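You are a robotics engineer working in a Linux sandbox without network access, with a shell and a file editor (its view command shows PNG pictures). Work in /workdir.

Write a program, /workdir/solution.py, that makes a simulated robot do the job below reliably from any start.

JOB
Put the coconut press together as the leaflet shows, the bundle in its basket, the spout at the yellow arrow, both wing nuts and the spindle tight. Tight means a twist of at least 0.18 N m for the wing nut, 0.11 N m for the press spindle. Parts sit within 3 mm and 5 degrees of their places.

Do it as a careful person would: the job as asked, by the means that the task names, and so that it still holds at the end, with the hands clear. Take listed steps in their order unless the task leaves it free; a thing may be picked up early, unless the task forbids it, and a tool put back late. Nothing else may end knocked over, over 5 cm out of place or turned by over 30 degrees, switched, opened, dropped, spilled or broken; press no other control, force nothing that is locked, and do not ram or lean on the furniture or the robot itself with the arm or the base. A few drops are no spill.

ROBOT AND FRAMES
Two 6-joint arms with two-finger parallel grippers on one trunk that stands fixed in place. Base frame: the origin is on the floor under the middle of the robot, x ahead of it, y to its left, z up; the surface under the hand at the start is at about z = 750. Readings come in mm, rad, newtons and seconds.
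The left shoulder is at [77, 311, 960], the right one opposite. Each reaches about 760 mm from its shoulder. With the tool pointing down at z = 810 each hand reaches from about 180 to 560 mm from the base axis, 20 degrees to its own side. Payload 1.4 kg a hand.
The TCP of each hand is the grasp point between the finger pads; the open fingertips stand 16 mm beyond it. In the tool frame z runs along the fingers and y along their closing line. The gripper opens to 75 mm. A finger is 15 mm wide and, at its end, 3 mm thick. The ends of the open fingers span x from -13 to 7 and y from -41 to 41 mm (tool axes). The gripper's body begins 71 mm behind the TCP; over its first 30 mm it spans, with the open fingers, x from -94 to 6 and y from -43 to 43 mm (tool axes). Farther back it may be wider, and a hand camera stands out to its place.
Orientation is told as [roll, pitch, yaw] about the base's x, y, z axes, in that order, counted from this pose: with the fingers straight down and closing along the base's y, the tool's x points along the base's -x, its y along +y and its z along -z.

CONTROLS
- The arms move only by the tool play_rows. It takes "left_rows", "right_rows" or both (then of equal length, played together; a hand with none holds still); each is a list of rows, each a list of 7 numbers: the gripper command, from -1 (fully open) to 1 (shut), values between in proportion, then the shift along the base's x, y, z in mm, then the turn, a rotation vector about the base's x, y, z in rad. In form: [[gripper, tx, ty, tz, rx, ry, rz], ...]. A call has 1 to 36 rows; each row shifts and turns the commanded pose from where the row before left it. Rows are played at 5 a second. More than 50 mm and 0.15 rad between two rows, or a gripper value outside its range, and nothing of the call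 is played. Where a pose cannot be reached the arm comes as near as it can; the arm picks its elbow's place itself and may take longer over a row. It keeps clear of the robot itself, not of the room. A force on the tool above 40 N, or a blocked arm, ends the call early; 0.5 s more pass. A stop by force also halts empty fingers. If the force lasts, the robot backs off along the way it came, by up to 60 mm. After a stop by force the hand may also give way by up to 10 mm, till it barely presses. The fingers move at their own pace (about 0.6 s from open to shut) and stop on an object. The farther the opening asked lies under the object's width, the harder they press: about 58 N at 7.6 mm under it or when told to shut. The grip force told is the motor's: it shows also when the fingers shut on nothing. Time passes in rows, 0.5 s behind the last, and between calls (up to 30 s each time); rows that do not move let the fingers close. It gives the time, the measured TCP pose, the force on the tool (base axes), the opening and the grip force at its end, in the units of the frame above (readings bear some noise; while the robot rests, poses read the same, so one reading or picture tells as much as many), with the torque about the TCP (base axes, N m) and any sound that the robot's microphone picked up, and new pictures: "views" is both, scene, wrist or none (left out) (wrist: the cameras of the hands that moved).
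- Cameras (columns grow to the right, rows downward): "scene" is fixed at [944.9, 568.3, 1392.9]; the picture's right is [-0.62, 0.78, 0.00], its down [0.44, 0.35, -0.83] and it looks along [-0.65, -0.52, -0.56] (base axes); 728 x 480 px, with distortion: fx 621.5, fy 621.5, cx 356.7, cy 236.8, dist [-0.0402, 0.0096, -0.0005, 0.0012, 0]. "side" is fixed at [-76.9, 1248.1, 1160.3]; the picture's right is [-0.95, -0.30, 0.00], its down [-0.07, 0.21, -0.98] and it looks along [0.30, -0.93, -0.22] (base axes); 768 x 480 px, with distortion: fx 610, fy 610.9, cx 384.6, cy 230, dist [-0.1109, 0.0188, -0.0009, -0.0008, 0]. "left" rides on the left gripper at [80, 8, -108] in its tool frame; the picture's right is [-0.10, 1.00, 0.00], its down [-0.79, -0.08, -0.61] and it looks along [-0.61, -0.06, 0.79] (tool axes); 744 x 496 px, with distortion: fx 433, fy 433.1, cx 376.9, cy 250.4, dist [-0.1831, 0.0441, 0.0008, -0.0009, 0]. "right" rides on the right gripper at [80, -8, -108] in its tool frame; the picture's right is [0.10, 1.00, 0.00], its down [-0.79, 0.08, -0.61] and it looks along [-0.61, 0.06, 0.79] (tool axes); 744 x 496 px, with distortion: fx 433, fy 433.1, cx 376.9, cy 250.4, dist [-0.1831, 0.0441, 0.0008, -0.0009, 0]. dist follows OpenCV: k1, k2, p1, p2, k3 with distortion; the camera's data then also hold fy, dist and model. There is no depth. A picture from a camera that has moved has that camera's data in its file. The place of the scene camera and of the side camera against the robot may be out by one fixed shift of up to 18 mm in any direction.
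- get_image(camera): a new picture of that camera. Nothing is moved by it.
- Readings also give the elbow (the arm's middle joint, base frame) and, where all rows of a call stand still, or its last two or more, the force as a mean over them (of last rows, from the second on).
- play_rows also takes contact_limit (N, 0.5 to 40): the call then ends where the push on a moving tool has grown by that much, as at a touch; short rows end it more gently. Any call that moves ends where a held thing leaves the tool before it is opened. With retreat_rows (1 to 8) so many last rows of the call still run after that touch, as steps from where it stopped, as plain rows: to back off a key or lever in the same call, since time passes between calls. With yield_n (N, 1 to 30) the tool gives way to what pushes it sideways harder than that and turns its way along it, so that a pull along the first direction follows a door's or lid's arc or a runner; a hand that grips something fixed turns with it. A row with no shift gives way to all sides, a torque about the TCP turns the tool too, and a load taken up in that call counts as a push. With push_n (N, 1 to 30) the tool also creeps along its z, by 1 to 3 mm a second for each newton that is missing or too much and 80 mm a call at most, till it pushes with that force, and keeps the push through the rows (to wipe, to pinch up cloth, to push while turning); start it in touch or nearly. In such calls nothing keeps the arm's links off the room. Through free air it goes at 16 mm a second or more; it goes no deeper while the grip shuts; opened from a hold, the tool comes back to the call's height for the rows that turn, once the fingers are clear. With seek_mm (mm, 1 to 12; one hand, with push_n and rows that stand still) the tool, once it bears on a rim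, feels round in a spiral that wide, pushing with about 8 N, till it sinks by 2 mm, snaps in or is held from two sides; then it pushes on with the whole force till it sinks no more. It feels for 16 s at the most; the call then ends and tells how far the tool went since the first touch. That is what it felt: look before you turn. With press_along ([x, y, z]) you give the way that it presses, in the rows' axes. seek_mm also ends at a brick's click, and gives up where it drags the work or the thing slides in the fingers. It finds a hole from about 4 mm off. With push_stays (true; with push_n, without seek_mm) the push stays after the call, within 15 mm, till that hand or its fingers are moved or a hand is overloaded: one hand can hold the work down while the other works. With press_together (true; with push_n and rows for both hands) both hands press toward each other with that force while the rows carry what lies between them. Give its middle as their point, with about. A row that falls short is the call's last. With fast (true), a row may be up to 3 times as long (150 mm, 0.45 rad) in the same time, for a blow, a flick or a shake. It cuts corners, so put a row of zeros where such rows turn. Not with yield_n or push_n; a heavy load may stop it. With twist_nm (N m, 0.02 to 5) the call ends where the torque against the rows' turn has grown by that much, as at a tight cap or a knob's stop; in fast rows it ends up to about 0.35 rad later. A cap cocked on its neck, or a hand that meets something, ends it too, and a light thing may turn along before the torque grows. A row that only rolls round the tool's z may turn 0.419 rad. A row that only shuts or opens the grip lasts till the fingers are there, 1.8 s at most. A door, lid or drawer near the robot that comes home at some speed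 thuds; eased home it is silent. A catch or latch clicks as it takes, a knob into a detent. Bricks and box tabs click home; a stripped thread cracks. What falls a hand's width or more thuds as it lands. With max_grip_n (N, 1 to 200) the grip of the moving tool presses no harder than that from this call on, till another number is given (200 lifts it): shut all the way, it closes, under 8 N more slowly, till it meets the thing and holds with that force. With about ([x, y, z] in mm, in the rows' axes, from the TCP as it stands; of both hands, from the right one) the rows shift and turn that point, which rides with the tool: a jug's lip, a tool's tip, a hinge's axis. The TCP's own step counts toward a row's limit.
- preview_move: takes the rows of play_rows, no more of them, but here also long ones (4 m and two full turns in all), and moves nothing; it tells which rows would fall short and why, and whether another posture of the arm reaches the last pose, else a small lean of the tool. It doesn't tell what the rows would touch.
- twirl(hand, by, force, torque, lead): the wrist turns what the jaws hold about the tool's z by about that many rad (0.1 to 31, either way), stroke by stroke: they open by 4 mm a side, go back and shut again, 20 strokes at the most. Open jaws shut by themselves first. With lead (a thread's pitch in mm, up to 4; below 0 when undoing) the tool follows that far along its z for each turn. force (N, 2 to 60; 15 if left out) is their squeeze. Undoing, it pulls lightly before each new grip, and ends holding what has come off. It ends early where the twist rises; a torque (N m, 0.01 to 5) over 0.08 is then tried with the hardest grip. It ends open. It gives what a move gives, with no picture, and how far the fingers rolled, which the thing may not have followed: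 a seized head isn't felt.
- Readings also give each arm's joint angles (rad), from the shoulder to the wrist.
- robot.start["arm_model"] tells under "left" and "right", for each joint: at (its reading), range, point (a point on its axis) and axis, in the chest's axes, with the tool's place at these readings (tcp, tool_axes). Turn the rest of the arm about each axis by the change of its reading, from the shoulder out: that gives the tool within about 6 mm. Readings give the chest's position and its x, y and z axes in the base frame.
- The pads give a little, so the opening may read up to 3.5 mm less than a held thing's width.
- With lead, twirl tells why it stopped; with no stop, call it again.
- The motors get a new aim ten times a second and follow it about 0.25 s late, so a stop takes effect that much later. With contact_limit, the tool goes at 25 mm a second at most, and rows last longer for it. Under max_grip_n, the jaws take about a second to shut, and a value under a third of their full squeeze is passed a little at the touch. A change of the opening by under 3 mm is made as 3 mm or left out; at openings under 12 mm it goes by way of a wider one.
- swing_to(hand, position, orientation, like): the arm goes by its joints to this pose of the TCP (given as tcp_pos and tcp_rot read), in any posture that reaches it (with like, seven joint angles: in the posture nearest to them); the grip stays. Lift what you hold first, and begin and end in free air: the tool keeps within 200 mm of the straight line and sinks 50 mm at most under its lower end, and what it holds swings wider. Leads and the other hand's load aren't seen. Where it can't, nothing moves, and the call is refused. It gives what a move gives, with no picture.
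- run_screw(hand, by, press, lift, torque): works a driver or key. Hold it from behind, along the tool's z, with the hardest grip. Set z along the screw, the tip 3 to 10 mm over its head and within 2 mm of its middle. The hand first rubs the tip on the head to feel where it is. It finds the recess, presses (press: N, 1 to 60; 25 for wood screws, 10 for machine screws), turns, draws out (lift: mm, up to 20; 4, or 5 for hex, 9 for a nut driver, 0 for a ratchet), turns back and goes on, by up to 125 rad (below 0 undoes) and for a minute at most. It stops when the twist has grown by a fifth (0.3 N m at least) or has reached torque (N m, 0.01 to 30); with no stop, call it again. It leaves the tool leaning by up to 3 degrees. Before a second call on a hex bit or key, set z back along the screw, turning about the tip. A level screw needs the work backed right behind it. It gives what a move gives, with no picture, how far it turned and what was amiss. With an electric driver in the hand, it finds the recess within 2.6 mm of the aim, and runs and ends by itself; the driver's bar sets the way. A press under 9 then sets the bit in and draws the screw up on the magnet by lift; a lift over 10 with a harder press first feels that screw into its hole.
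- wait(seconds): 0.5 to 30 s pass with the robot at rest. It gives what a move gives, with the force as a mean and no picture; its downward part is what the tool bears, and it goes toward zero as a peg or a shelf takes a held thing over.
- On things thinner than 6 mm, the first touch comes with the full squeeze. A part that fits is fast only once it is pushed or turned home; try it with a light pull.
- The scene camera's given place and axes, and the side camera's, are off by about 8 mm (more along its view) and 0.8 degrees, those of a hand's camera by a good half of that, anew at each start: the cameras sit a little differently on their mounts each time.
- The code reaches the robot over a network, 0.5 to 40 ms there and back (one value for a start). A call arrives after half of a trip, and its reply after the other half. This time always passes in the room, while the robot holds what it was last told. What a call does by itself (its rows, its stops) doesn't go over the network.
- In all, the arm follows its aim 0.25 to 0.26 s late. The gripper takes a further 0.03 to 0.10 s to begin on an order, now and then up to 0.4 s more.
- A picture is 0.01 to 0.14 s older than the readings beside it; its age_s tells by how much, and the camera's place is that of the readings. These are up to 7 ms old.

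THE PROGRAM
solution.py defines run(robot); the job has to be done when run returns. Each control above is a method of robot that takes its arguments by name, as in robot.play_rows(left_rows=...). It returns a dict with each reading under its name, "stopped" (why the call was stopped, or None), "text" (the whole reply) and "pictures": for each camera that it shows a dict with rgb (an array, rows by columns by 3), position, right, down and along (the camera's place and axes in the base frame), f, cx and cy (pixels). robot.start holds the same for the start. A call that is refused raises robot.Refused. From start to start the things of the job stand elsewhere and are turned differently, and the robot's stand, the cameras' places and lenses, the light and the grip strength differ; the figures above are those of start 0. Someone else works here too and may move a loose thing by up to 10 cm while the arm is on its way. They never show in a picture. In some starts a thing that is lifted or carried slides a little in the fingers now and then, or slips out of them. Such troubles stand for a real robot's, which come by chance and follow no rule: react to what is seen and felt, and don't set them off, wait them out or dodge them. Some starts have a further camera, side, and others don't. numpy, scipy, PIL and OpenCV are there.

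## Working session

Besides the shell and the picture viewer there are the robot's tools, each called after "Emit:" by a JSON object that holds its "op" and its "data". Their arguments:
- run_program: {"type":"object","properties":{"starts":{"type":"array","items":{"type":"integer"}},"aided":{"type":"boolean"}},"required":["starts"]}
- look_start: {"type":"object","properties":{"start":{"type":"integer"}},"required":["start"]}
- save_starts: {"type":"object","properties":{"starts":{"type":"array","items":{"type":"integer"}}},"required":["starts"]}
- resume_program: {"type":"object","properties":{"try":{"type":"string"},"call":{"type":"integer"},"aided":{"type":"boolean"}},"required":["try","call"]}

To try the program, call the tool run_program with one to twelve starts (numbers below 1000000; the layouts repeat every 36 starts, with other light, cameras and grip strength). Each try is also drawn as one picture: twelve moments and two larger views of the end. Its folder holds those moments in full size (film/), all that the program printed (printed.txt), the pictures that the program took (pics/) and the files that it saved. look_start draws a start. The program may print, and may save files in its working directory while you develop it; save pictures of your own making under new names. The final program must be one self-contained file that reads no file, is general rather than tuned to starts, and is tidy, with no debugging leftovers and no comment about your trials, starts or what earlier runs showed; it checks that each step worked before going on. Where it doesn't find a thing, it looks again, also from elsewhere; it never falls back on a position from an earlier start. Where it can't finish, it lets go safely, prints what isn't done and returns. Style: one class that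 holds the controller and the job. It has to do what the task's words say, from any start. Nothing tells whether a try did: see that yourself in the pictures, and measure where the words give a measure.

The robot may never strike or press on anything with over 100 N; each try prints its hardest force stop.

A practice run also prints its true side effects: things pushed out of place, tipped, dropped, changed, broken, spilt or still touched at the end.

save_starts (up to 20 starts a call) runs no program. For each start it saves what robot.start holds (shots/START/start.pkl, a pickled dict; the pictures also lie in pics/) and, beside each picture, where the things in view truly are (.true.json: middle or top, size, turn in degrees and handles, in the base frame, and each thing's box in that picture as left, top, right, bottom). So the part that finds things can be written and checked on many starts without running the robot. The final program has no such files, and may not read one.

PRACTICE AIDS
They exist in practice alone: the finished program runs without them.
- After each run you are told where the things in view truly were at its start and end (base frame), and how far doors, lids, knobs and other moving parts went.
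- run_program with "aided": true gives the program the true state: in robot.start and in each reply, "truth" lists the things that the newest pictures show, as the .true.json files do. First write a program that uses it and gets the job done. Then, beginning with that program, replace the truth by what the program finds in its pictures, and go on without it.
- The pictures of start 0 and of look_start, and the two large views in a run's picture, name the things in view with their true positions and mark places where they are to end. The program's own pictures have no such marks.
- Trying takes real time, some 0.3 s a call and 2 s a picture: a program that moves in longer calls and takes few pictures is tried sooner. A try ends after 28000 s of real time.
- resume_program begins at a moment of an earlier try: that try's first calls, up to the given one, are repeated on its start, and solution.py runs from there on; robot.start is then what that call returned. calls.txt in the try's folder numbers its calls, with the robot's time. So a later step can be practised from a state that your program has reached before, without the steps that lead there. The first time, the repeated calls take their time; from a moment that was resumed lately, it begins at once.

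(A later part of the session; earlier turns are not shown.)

```bash
cd /workdir; W=200 tools/lg 030_start23 28 56 | grep -v "scan\|NEW" | head -30; awk '$1>=28 && $1<=48 && / see . base/' runs/030_start23/log.txt | cut -c1-150 | tail -8
```

```text
  28   83.7 travel r [ 298. -415. 1045.]  err [-2.0 0.9 -0.2 0.1 0.5 -0.3] cpu0.1
  29   89.6 travel r [ 529. -400.  882.]  err [-1.1 -0.8 1.1 -0.3 -0.3 0.2] cpu0.1
  30   89.6 survey => [] cpu53.8
  30   89.6 ===== pan
  30   89.6 plan_grip base => left m0.97 tcp[ 87.   0. 115.] z[ 0.21 -0.02 -0.98] x[-0.98  0.07 -0.21] stopNone cpu0.1
  31   93.0 travel r [ 299. -420. 1049.]  err [-1.0 -0.3 0.2 -0.0 0.2 -0.0] cpu0.1
  32   96.6 travel l [441.  17. 907.]  err [-1.1 -1.7 1.4 -0.2 -0.1 0.1] cpu0.1
  36  100.5 take left base => (True, 'F[-4.1  1.7  0.5] M[-0.03 -0.11  0.  ] o9.9', '[-2.6 -0.3 -0.8 0.2 -0.2 -0.0]') cpu0.6
  39  112.7 TEXT play_rows heard: thud | stopped in row 21 (left hand): the force on the tool passed its limit at 40 N (the readings are from after the stop); the commanded pose is now the measured on
  39  112.7 lose base => [([367.0, 379.0, 858.0], 23)] cpu0.0
  40  116.1 travel l [402. 394. 940.]  err [-1.6 -1.0 -3.2 0.9 -0.0 0.1] cpu0.1
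  42  118.6 travel l [409. 421. 931.]  err [-2.9 -2.4 -5.7 1.0 0.9 0.2] cpu0.1
  44  121.6 travel l [482. 382. 929.]  err [-8.9 1.2 -5.7 1.4 2.1 0.1] cpu0.1
  46  125.3 travel l [431. 393. 930.]  err [-3.3 -2.9 -5.9 1.3 0.2 -0.3] cpu0.1
  48  129.0 travel l [462. 250. 947.]  err [-2.4 -1.5 -6.5 1.2 -0.5 0.2] cpu0.1
  50  132.3 travel l [457. 490. 923.]  err [-2.5 -2.2 -6.4 1.3 -0.2 -0.5] cpu0.1
  52  136.6 travel l [476. 328. 934.]  err [-12.2 46.6 14.6 10.9 2.9 1.0] cpu0.1
  54  141.9 travel l [368. 474. 942.]  err [-1.8 -2.4 -4.7 1.1 0.8 -0.1] cpu0.1
  56  146.1 travel l [ 298.  416. 1042.]  err [-2.9 -1.7 -5.8 -0.4 1.4 -0.4] cpu0.1
  28   83.7  see l base True m0.52 w41 t0.52 [-20.1 -14.2 -8.8 0.5 1.0 -4.6] -> [541.3  16.7 750. ] y175.9 l0.0
  28   83.7  see l base True m0.62 w125 t0.63 [0.9 -9.2 0.1 -0.0 -0.7 0.3] -> [539.   10.8 750. ] y176.0 l0.0
  28   83.7  see l base True m0.71 w314 t0.59 [-1.1 0.2 2.1 -0.3 0.2 -0.2] -> [539.   12.3 750. ] y176.0 l0.0
  28   83.7  see l base True m0.73 w334 t0.65 [-0.9 -0.8 1.9 -0.2 0.1 -0.2] -> [539.   12.4 750. ] y176.0 l0.0
  28   83.7  see r base True m0.61 w90 t0.00 [-3.2 -1.5 -2.8 -0.2 0.2 0.1] -> [538.2  11.7 750. ] y175.8 l0.0
  28   83.7  see r base True m0.75 w298 t0.46 [0.3 0.6 0.3 0.1 -0.0 -0.1] -> [538.1  11.5 750. ] y175.7 l0.0
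  33   96.6  see l base True m0.72 w328 t0.60 [-1.1 0.8 0.2 -0.1 0.1 -0.0] -> [536.9  12.2 750. ] y175.8 l0.1
  35   98.9  see l base True m0.65 w316 t0.55 [-0.2 0.5 -0.3 -0.2 0.2 -0.0] -> [536.9  12.8 750. ] y175.7 l0.1
```

```bash
cd /workdir; W=200 tools/lg 030_start21 0 400 | sed -n '/===== first nut/,$p' | grep -v "scan\|NEW" | head -24;  W=200 tools/lg 030_start26 0 600 | sed -n '/===== second nut/,$p' | grep -v "scan\|NEW" | head -30
```

```text
 301  509.3 ===== first nut
 302  513.2 travel l [ 300.  418. 1049.]  err [0.5 -1.1 0.6 -0.1 -0.1 -0.0] cpu0.1
 303  517.5 travel r [ 382. -422.  841.]  err [6.6 3.4 9.6 -0.8 -1.3 -1.5] cpu0.1
 304  517.5 plan_grip first nut => right m0.24 tcp[-0.  2. 26.] z[ 0.01 -0.08 -1.  ] x[-0.99 -0.14  0.  ] stop[ 384. -180.  758.] cpu1.3
 305  522.0 travel r [ 362. -399.  835.]  err [7.9 1.3 7.8 1.1 -1.5 -1.1] cpu0.1
 311  528.9 take right first nut => (False, 'F[ 0.1 -0.6 -1.5] M[ 0.    0.01 -0.01] o69.8', False) cpu0.3
 312  530.7 travel r [ 368. -387.  851.]  err [7.8 1.2 8.2 1.3 -1.8 -1.1] cpu0.1
 313  530.7 plan_grip first nut => right m0.13 tcp[ 1.  0. 20.] z[-0.02  0.   -1.  ] x[-0.14  0.99  0.  ] stop[ 496. -212.  758.] cpu1.2
 314  535.7 travel r [ 362. -402.  825.]  err [6.3 3.8 5.0 -1.3 -0.7 -1.1] cpu0.1
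 320  542.2 take right first nut => (False, 'F[ 0.5 -0.3 -0.9] M[ 0.01 -0.06  0.  ] o39.8', False) cpu0.3
 321  544.1 travel r [ 369. -411.  864.]  err [9.7 2.0 9.9 -2.1 -0.8 -1.2] cpu0.1
 322  544.1 plan_grip first nut => right m0.10 tcp[ 1.  0. 20.] z[-0.01  0.02 -1.  ] x[-0.13  0.99  0.03] stop[ 484. -325.  758.] cpu1.4
 323  547.4 travel r [ 362. -406.  831.]  err [7.9 2.0 10.1 -1.7 -1.4 -1.5] cpu0.1
 329  554.3 take right first nut => (False, 'F[ 2.5 -1.5 -1.5] M[ 0.02 -0.06 -0.01] o39.8', False) cpu0.3
 330  556.2 travel r [ 369. -416.  862.]  err [8.8 2.1 9.4 -1.4 -1.4 -1.4] cpu0.1
 331  556.2 plan_grip first nut => right m0.08 tcp[-5.  0. 18.] z[ 0.08 -0.55 -0.83] x[-0.11  0.82 -0.56] stop[ 517. -241.  758.] cpu1.3
 332  560.3 travel r [ 356. -375.  821.]  err [7.6 2.4 8.6 -1.3 -1.4 -0.1] cpu0.1
 338  567.2 take right first nut => (False, 'F[ 1.7 -0.7 -1.9] M[0.03 0.   0.02] o39.8', False) cpu0.3
 339  570.1 travel r [ 351. -420.  851.]  err [8.2 2.4 8.9 -1.5 -0.7 -1.6] cpu0.1
 340  570.1 plan_grip first nut => right m0.05 tcp[ 1.  0. 20.] z[-0.01  0.02 -1.  ] x[-0.14  0.99  0.02] stop[ 425. -364.  758.] cpu1.5
 341  573.5 travel r [ 362. -407.  830.]  err [7.9 0.9 9.5 -1.7 -1.5 -1.0] cpu0.1
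 347  580.0 take right first nut => (False, 'F[ 0.4 -0.4 -1.5] M[ 0.   -0.05  0.  ] o39.8', False) cpu0.3
 348  581.7 travel r [ 375. -405.  853.]  err [7.9 1.3 9.4 -2.2 -1.4 -0.8] cpu0.1
 349  581.7 plan_grip first nut => right m0.04 tcp[-5.  0. 18.] z[ 0.06 -0.55 -0.83] x[-0.12  0.82 -0.56] stop[ 551. -294.  758.] cpu1.4
 496  804.7 ===== second nut
 497  807.9 travel l [ 305.  419. 1046.]  err [-0.0 -1.5 0.7 0.2 -0.1 0.4] cpu0.1
 498  810.6 travel r [ 238. -259.  820.]  err [-0.0 -2.5 -0.3 0.2 0.2 0.3] cpu0.1
 499  810.6 plan_grip second nut => [0.   0.   0.25]right m0.00 tcp[-0.  7.  8.] z[-0.1  -0.02 -1.  ] x[-0.99  0.04  0.1 ] stop[ 434. -310.  774.] cpu6.7
 500  819.5 travel r [ 207. -242.  808.]  err [1.9 -2.9 -0.7 0.1 0.4 -0.0] cpu0.1
 505  824.2 take right second nut => (False, 'F[ 0.4  0.7 -1.4] M[ 0.   -0.02 -0.01] o69.9', False) cpu0.4
 506  825.7 travel r [ 229. -241.  840.]  err [3.2 -2.5 -0.2 -0.1 -0.1 0.0] cpu0.1
 507  825.7 plan_grip second nut => [0.   0.   0.25]right m0.00 tcp[-0.  7.  8.] z[-0.11 -0.01 -0.99] x[-0.99  0.04  0.11] stop[ 395. -235.  774.] cpu7.0
 508  834.6 travel r [ 208. -245.  808.]  err [2.4 -3.6 -0.3 -0.2 -0.1 -0.1] cpu0.1
 513  840.1 TEXT play_rows heard: thud
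 515  844.0 take right second nut => (False, 'F[ 0.  -0.3 -0.5] M[ 0.02 -0.03 -0.01] o69.9', False) cpu0.3
 516  845.7 travel r [ 232. -240.  839.]  err [3.6 -2.4 0.0 0.1 -0.0 -0.1] cpu0.1
 517  845.7 lose second nut => [([358.0, 43.0, 800.0], 0), ([-21.0, -234.0, 56.0], 90), ([274.0, 33.0, 909.0], 0), ([387.0, -260.0, 769.0], 0), ([375.0, 337.0, 754.0], 0), ([676.0, -29.0, 883.0], 0)] 
 518  848.0 travel r [ 204. -238.  943.]  err [2.5 -2.9 -0.5 -0.1 0.1 -0.0] cpu0.1
 520  850.8 travel r [ 246. -234.  945.]  err [2.6 -2.5 -0.2 0.2 -0.0 -0.2] cpu0.1
 522  853.3 travel r [ 308. -208.  933.]  err [3.1 -3.6 1.0 -0.1 0.0 0.0] cpu0.1
 524  856.4 travel r [ 196. -355.  924.]  err [2.9 -2.0 0.4 0.1 -0.1 0.0] cpu0.1
 526  858.7 travel r [ 199. -370.  909.]  err [3.0 -3.5 0.9 0.3 0.0 0.1] cpu0.1
 528  861.6 travel r [ 235. -182.  928.]  err [4.4 -3.4 -0.8 -0.0 0.1 -0.1] cpu0.1
 530  865.2 travel r [ 115. -441.  911.]  err [3.7 -2.6 0.5 -0.2 0.1 0.2] cpu0.1
 532  868.5 travel r [ 300. -421. 1049.]  err [2.2 -2.5 1.0 0.0 0.1 -0.0] cpu0.1
 533  874.2 travel l [523. 156. 942.]  err [2.0 -0.6 1.4 -0.5 -0.5 0.6] cpu0.1
 535  880.4 travel l [ 303.  420. 1044.]  err [-1.4 -0.9 -0.5 -0.1 -0.1 0.5] cpu0.1
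 536  883.7 travel r [249. -60. 930.]  err [2.3 -3.2 0.1 -0.1 0.0 -0.1] cpu0.1
 538  887.7 travel r [ 302. -423. 1048.]  err [3.4 -3.7 0.2 -0.0 0.3 0.0] cpu0.1
 539  891.0 travel l [241. 216. 932.]  err [-0.1 0.5 -1.5 0.0 -0.1 0.2] cpu0.1
 541  894.0 travel l [362.  76. 947.]  err [-0.1 1.0 -0.1 -0.3 -0.2 0.6] cpu0.1
 543  897.7 travel l [ 304.  421. 1044.]  err [-0.3 -0.1 -1.2 0.1 0.2 0.7] cpu0.1
 544  900.7 travel r [ 348. -382.  935.]  err [1.2 -3.9 0.2 0.1 -0.0 -0.1] cpu0.1
 546  903.4 travel r [ 344. -249.  933.]  err [2.5 -3.1 -0.1 0.1 0.3 -0.1] cpu0.1
```

```bash
cd /workdir; sed -n '34,42p' runs/030_start23/calls.txt | cut -c1-250; grep -v "play_rows$\|get_image$" runs/0{29,30}_*/calls.txt | head -8 | cut -c1-250; grep " 39 .*TEXT" runs/030_start23/log.txt | cut -c1-600;  grep "travel r\|TEXT" runs/030_start21/log.txt | awk '$1<305' | tail -22 | cut -c1-200
```

```text
34 98.9 s play_rows
35 98.9 s get_image
36 100.5 s play_rows
37 103.8 s play_rows
38 107.8 s play_rows
39 112.7 s play_rows
40 116.1 s play_rows
41 116.2 s get_image
42 118.6 s play_rows
  39  112.7 TEXT play_rows heard: thud | stopped in row 21 (left hand): the force on the tool passed its limit at 40 N (the readings are from after the stop); the commanded pose is now the measured one
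  22   64.2 travel r [ 375. -226. 1080.]  err [-0.9 -0.2 -1.0 -0.1 0.4 -0.0] cpu0.1
  24   69.7 travel r [ 368. -148. 1082.]  err [0.8 -0.1 0.2 -0.1 -0.2 -0.1] cpu0.1
  26   75.4 travel r [ 342.  -72. 1081.]  err [1.7 0.2 -0.4 0.0 -0.0 -0.0] cpu0.1
  28   82.2 travel r [ 299. -416. 1044.]  err [-0.4 0.0 -0.5 0.1 0.1 -0.0] cpu0.1
  40  115.1 travel r [ 431. -226.  896.]  err [-0.1 0.5 -1.3 -0.2 -0.0 -0.2] cpu0.1
  66  146.1 travel r [ 300. -420. 1046.]  err [0.6 0.0 -0.3 -0.4 0.2 -0.2] cpu0.1
  79  178.7 travel r [ 461. -121.  853.]  err [-0.6 -0.4 -1.3 0.2 0.2 -0.3] cpu0.1
 100  203.1 travel r [ 299. -420. 1046.]  err [0.1 0.3 0.1 -0.3 -0.0 -0.2] cpu0.1
 112  233.7 travel r [364. -42. 916.]  err [-0.0 -1.7 -1.6 -0.3 0.1 -0.0] cpu0.1
 142  266.9 travel r [ 300. -420. 1045.]  err [0.7 0.2 -0.5 -0.1 0.0 -0.0] cpu0.1
 152  284.5 TEXT play_rows stopped in row 5 (left hand): the held thing left the tool; the commanded pose is now the measured one
 166  311.5 travel r [ 477. -124.  950.]  err [2.1 -1.1 -1.7 -0.7 -0.8 -0.2] cpu0.1
 188  336.9 travel r [ 515. -207.  927.]  err [0.8 -1.0 -6.4 -0.5 0.1 0.1] cpu0.1
 190  344.2 travel r [ 541. -165.  868.]  err [1.7 -0.6 -1.4 0.4 0.5 -0.2] cpu0.1
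 198  357.4 travel r [ 560.   16. 1004.]  err [-0.8 -0.3 -4.1 -1.0 0.7 0.2] cpu0.1
 230  403.4 travel r [ 514. -217.  909.]  err [1.4 0.0 -2.4 -0.2 -0.1 0.3] cpu0.2
 232  411.1 travel r [ 529. -247.  888.]  err [-0.4 -0.0 -6.8 -0.1 0.9 0.3] cpu0.1
 240  422.0 travel r [ 393.   46. 1023.]  err [1.0 -2.6 -4.2 -0.8 0.5 -0.1] cpu0.2
 263  452.8 travel r [ 484. -190.  913.]  err [0.9 0.0 -1.9 0.0 0.6 0.2] cpu0.1
 265  457.9 travel r [ 510. -247.  805.]  err [-0.7 0.3 -6.7 -0.3 0.0 -0.0] cpu0.1
 273  474.4 travel r [470.  32. 941.]  err [-4.3 -2.0 -5.6 -1.0 1.7 0.3] cpu0.2
 303  517.5 travel r [ 382. -422.  841.]  err [6.6 3.4 9.6 -0.8 -1.3 -1.5] cpu0.1
```

```bash
cd /workdir; awk '$1>=499 && $1<=515 && (/nut/ || /miss/)' runs/030_start26/log.txt | cut -c1-150 | grep -v plan_grip | head -20; tools/vw 030_start26 499 503 509 511
```

```text
 499  810.6  see r second nut True m0.76 w128 t0.71 [0.8 2.1 -1.5 0.0 0.3 -0.3] -> [ 211.4 -238.   765.4] y-78.1 l126.3
 501  819.5  see r second nut True m0.57 w81 t0.54 [2.6 -0.8 -1.4 -1.9 5.5 -0.6] -> [ 213.7 -238.8  764.1] y-78.6 l120.6
 503  821.5  see r second nut False m0.38 w46 t0.26 [0.1 1.6 1.2 -0.8 4.4 -1.1] -> [ 213.7 -238.8  764.1] y-78.6 l120.6
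 505  824.2 take right second nut => (False, 'F[ 0.4  0.7 -1.4] M[ 0.   -0.02 -0.01] o69.9', False) cpu0.4
 507  825.7  see r second nut True m0.77 w111 t0.72 [-2.6 -0.5 2.0 2.9 -4.9 0.6] -> [ 211.2 -239.2  765.5] y-78.0 l126.0
 509  834.6  see r second nut True m0.57 w87 t0.56 [2.3 0.4 -0.9 -1.8 5.1 0.4] -> [ 213.3 -238.7  764.6] y-77.7 l120.7
 511  836.7  see r second nut True m0.47 w48 t0.20 [0.3 1.6 0.3 -0.4 3.8 -0.6] -> [ 213.7 -237.4  764.6] y-78.4 l117.4
 511  836.7   miss [3.3 -4.6 2.1 0.2 -3.4 0.6] [ 19.  15.   4. -19.   1.  19.]
 512  838.2   miss [3.7 -4.0 3.1 -0.4 0.2 0.5] [ 16.  10.  10. -18. -18.  24.]
 515  844.0 take right second nut => (False, 'F[ 0.  -0.3 -0.5] M[ 0.02 -0.03 -0.01] o69.9', False) cpu0.3
```

View /workdir/tmp/a.png

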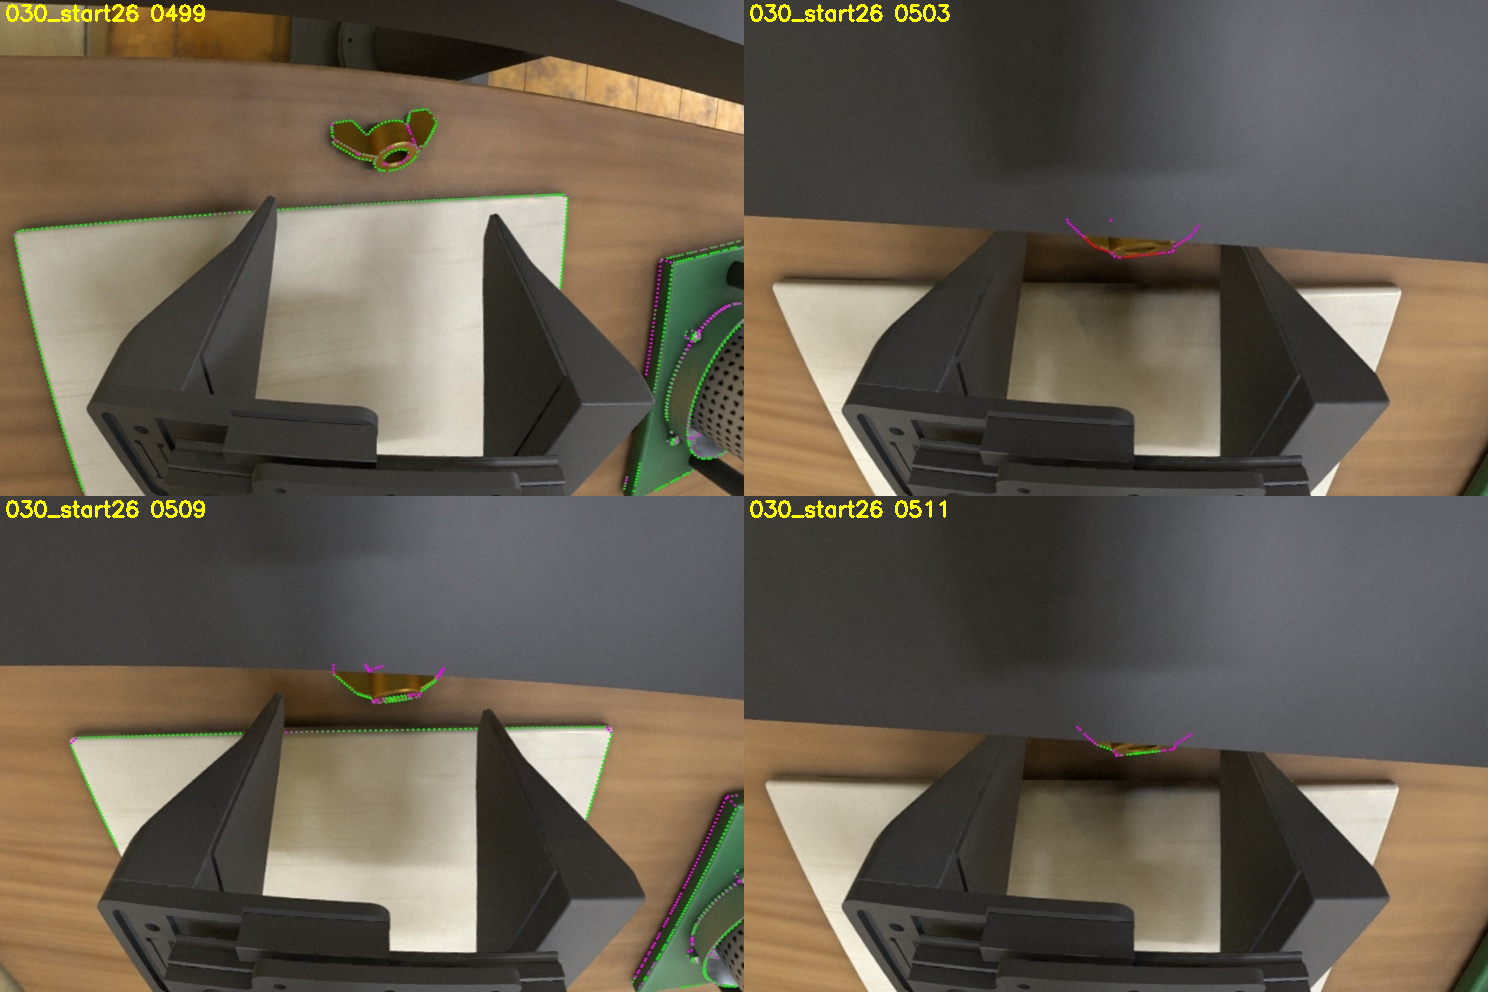

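```bash
cd /workdir; ls; ls src tools; wc -l src/*.py; cat src/g_move.py
```

```text
pics
runs
shots
solution.py
src
start0
tmp
tools
src:
a_geom.py
b_edges.py
c_hand.py
d_parts.py
e_search.py
f_belief.py
g_move.py
h_look.py
i_grasp.py
j_fit.py
k_screw.py
l_job.py

tools:
G.pkl
V.pkl
V5.pkl
aid.py
ba.pkl
ba.py
basefit.py
build.py
crops.py
dev.py
e1.py
e10.py
e11.py
e12.py
e2.py
e3.py
e4.py
e5.py
e6.py
e7.py
e8.py
e9.py
ed.py
env.py
fing.py
full.py
kin.py
kinfit.py
lg
lib0.py
mock.py
models.py
mont.py
mount.pkl
rep.py
replay.py
rt.py
sc
si
sv.py
t.py
t2.py
t3.py
truth.py
vw
   288 src/a_geom.py
   198 src/b_edges.py
   124 src/c_hand.py
   161 src/d_parts.py
   100 src/e_search.py
   153 src/f_belief.py
   142 src/g_move.py
   258 src/h_look.py
   180 src/i_grasp.py
   108 src/j_fit.py
   102 src/k_screw.py
    78 src/l_job.py
  1892 total

    # ------------------------------------------------------------ moving

    def play(self, arm, aims, **options):
        """Plays a row for each commanded posture; tells why the rows were cut short, or None."""
        for first in range(0, len(aims), 36):
            chunk = np.vstack([arm.aim, aims[first:first + 36]])
            poses = tool_pose(arm.side, chunk)
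            rows = [[1 - arm.grip / 37.5, *step_between(A, B).tolist()] for A, B in zip(poses, poses[1:])]
            self.read(self.robot.play_rows(**{arm.name + '_rows': rows}, **options))
            cut = self.reply['stopped'] or ('a row fell short' if 'short' in self.reply['text'] else None)
            arm.aim, idle = arm.q.copy() if cut else chunk[-1], self.other(arm)
            if np.abs(idle.aim - idle.q).max() > .04:  # a stop has put its command where it stands
                idle.aim = idle.q.copy()
            if arm.load and arm.grip == 0 and ('left the tool' in str(cut) or arm.opening < max(.3 * arm.held - 1, .6)):
                self.lose(arm.load)
                raise InterruptedError
            if cut:
                return cut
        return None

    def drive(self, arm, path, pace=1., lead=None, spin=None, **options):
        """Moves through postures, starting and ending gently. The aim leads by what friction holds back.

        pace is the speed as a share of that of plain rows; spin is the same for turning, where that differs."""
        knots, spin = np.vstack([arm.q, path]), spin or pace
        fine = between(knots, np.linspace(0, len(knots) - 1, 16 * len(knots) - 15))
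        if lead is None:
            senses = accumulate(np.diff(fine, axis=0) / .003, lambda a, b: np.clip(a + b, -1, 1), initial=np.zeros(6))
            lead = FRICTION * np.array(list(senses)) + self.burden(arm, fine)
        fine = np.vstack([arm.aim, (fine + lead)[1:]])
        poses = tool_pose(arm.side, fine)
        shifts = norm(np.diff(poses[:, :3, 3], axis=0), axis=1) / 44 / pace
        turns = norm(turn_of(poses[1:, :3, :3] @ np.swapaxes(poses[:-1, :3, :3], 1, 2)), axis=1) / .135 / spin
        swings = np.abs(np.diff(fine, axis=0)) / .22 / np.repeat([min(spin, 1.2), spin], 3)
        effort = np.r_[0, np.cumsum(np.max([shifts, turns, swings.max(1)], 0))]
        count = int(effort[-1]) + 4
        speeds = np.minimum(1, np.minimum(np.arange(1, count + 1) / 2, np.arange(count, 0, -1) / 4))
        where = np.interp(np.cumsum(speeds) / speeds.sum() * effort[-1], effort, np.arange(len(fine)))
        return self.play(arm, between(fine, where), fast=spin > 1, **options)

    def burden(self, arm, q):
        """The lead of the aim that bears the weight of what the hand holds."""
        return arm_statics(arm.side, q)[0][..., 2] / STIFFNESS * (arm.load.shape.mass * 9.81e-3 if arm.load else 0)

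    def line(self, arm, target):
        start = self.place(arm)
        step = step_between(start, target)
        count = int(max(norm(step[:3]) / 12, norm(step[3:]) / .1)) + 1
        path = self.posture_for(arm, nudged(start, np.outer(np.arange(1, count + 1) / count, step)))
        return np.clip(path, LOWEST, HIGHEST)

    def glide(self, arm, target, pace=.35, **options):
        """Moves the tool along a straight line."""
        return self.drive(arm, self.line(arm, target), pace, **options)

    def arrive(self, arm, target, way, within, tries=4):
        """Backs off a little and comes in again along the way, until the tool is this close to the target.

        Every joint arrives from the same side each time, so that its friction repeats and can be allowed for."""
        goal, before = self.posture_for(arm, np.array([target, pose(-3 * way) @ target]))
        lead = arm.aim - arm.q
        rub = lead - self.burden(arm, goal)
        heading = np.sign(np.where(np.abs(goal - before) > .001, goal - before, rub))
        lead = np.where(heading * rub > .3 * FRICTION, lead, lead - rub + heading * FRICTION)
        for _ in range(tries):
            back = np.outer([1, 1, .55, .2, 0], heading * (2 * FRICTION + .014))
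            if not within < self.miss(arm, target) < 15 or self.play(arm, goal + lead - back):
                break
            lead = lead + .6 * np.clip(goal - arm.q, -.015, .015)
        return self.miss(arm, target)

    def miss(self, arm, target):
        """How far (mm) the tool, or the leading end of its load, is from the target; a load's height counts less."""
        tool = self.place(arm)
        points = carry(arm.load.T, guides_of(arm.load.shape)) if arm.load else np.zeros((1, 3))
        shifts = (carry(target, points) - carry(tool, points)) * [1, 1, .3 if arm.load else 1]
        return max(norm(shifts, axis=1).max(), 30 * norm(step_between(tool, target)[3:]))

    def set_grip(self, arm, opening, rows=1, **options):
        arm.grip = float(np.clip(opening, 0, 75))
        self.play(arm, np.tile(arm.aim, (rows, 1)), **options)

    def room(self, arm, q, bodies, opening=None, cargo=np.zeros((0, 3))):
        """For each posture, the room that the arm has, with points (tool frame) that it carries."""
        middles, radii = hand_balls(max(arm.opening, arm.grip) if opening is None else opening)
        links = link_poses(arm.side, q)
        points = np.concatenate([carry(self.tool_at(arm, q, arm.weight), np.vstack([middles, cargo]))]
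                                + [carry(links[i], balls) for i, balls in LINK_BALLS.items()], 1)
        radii = np.r_[radii, np.zeros(len(cargo)), np.full(sum(map(len, LINK_BALLS.values())), 45)]
        room = np.minimum(clearance(bodies + self.bounds, points, radii), (points[..., 2] - radii).min(1) - TABLE)
        middles, radii = hand_balls(75)  # the robot's own guard takes the hand to be open
        return np.minimum(room, clearance([(np.eye(4), TRUNK)], carry(links[-1], middles), radii, 34.) - 4)

    def obstacles(self, arm, but=()):
        return self.bodies([arm.load, *but]) + self.arm_bodies(self.other(arm))

    def travel(self, arm, goal):
        """Moves to a posture by way of two others, chosen for a short path with much room.

        If it does not get there, it backs off to where it has more room, and tells why."""
        bodies = self.obstacles(arm)
        cargo = carry(arm.load.T, arm.load.shape.skin) if arm.load else np.zeros((0, 3))
        ends = np.array([arm.q, goal])
        room_at_ends = self.room(arm, ends, bodies, cargo=cargo)

        def length(a, b):
            return norm((a - b) * [400, 400, 300, 200, 160, 110], axis=-1)

        def cost(a, b):
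            q = np.linspace(a, b, int(length(a, b) / 12) + 2)
            room = self.room(arm, q, bodies, cargo=cargo)
            least = np.minimum(5, (room_at_ends - 1.5 + (length(q[:, None], ends) / 60) ** 2).min(1))
            return length(a, b) * np.mean(1 + ((30 - room) / 9) ** 2) if all(room > least) else np.inf

        def stops(end, count, reach):
            tool = tool_pose(arm.side, end)
            inward = unit((shoulder(arm.side) - tool[:3, 3]) * [1, 1, 0])
            shares = self.dice.uniform([.1, -.15, 0], [1, .6, .4], (count, 3)) * self.dice.uniform(.2, 1, (count, 1))
            near = posture(arm.side, pose(reach * shares @ [Z, inward, -tool[:3, 2]]) @ tool)
            near = np.clip(near + self.dice.normal(size=near.shape) * (reach - 220) / 1000, LOWEST, HIGHEST)
            return np.vstack([end, near]), np.array([0] + [cost(end, q) + 20 for q in near])

        cut = 'no free path'
        for reach in (220, 350, 500):
            (firsts, costs_in), (seconds, costs_out) = (stops(end, 12, reach) for end in ends)
            spans = length(firsts[:, None], seconds)
            bounds = costs_in[:, None] + costs_out + spans
            best, path = np.inf, None
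            for rank, (i, j) in enumerate(zip(*np.unravel_index(np.argsort(bounds, axis=None), bounds.shape))):
                if bounds[i, j] * (1 + rank / 100) >= best:
                    break
                total = bounds[i, j] - spans[i, j] + cost(firsts[i], seconds[j])
                if total < best:
                    best, path = total, np.array([firsts[i], seconds[j], goal])
            if path is not None:
                cut = self.drive(arm, path, .7 if arm.load else 1.)
                break
        if cut:
            near = np.clip(arm.q + self.dice.uniform(-.08, .08, (80, 6)), LOWEST, HIGHEST)
            self.drive(arm, near[self.room(arm, near, bodies, cargo=cargo).argmax()], .3)
        return cut
```

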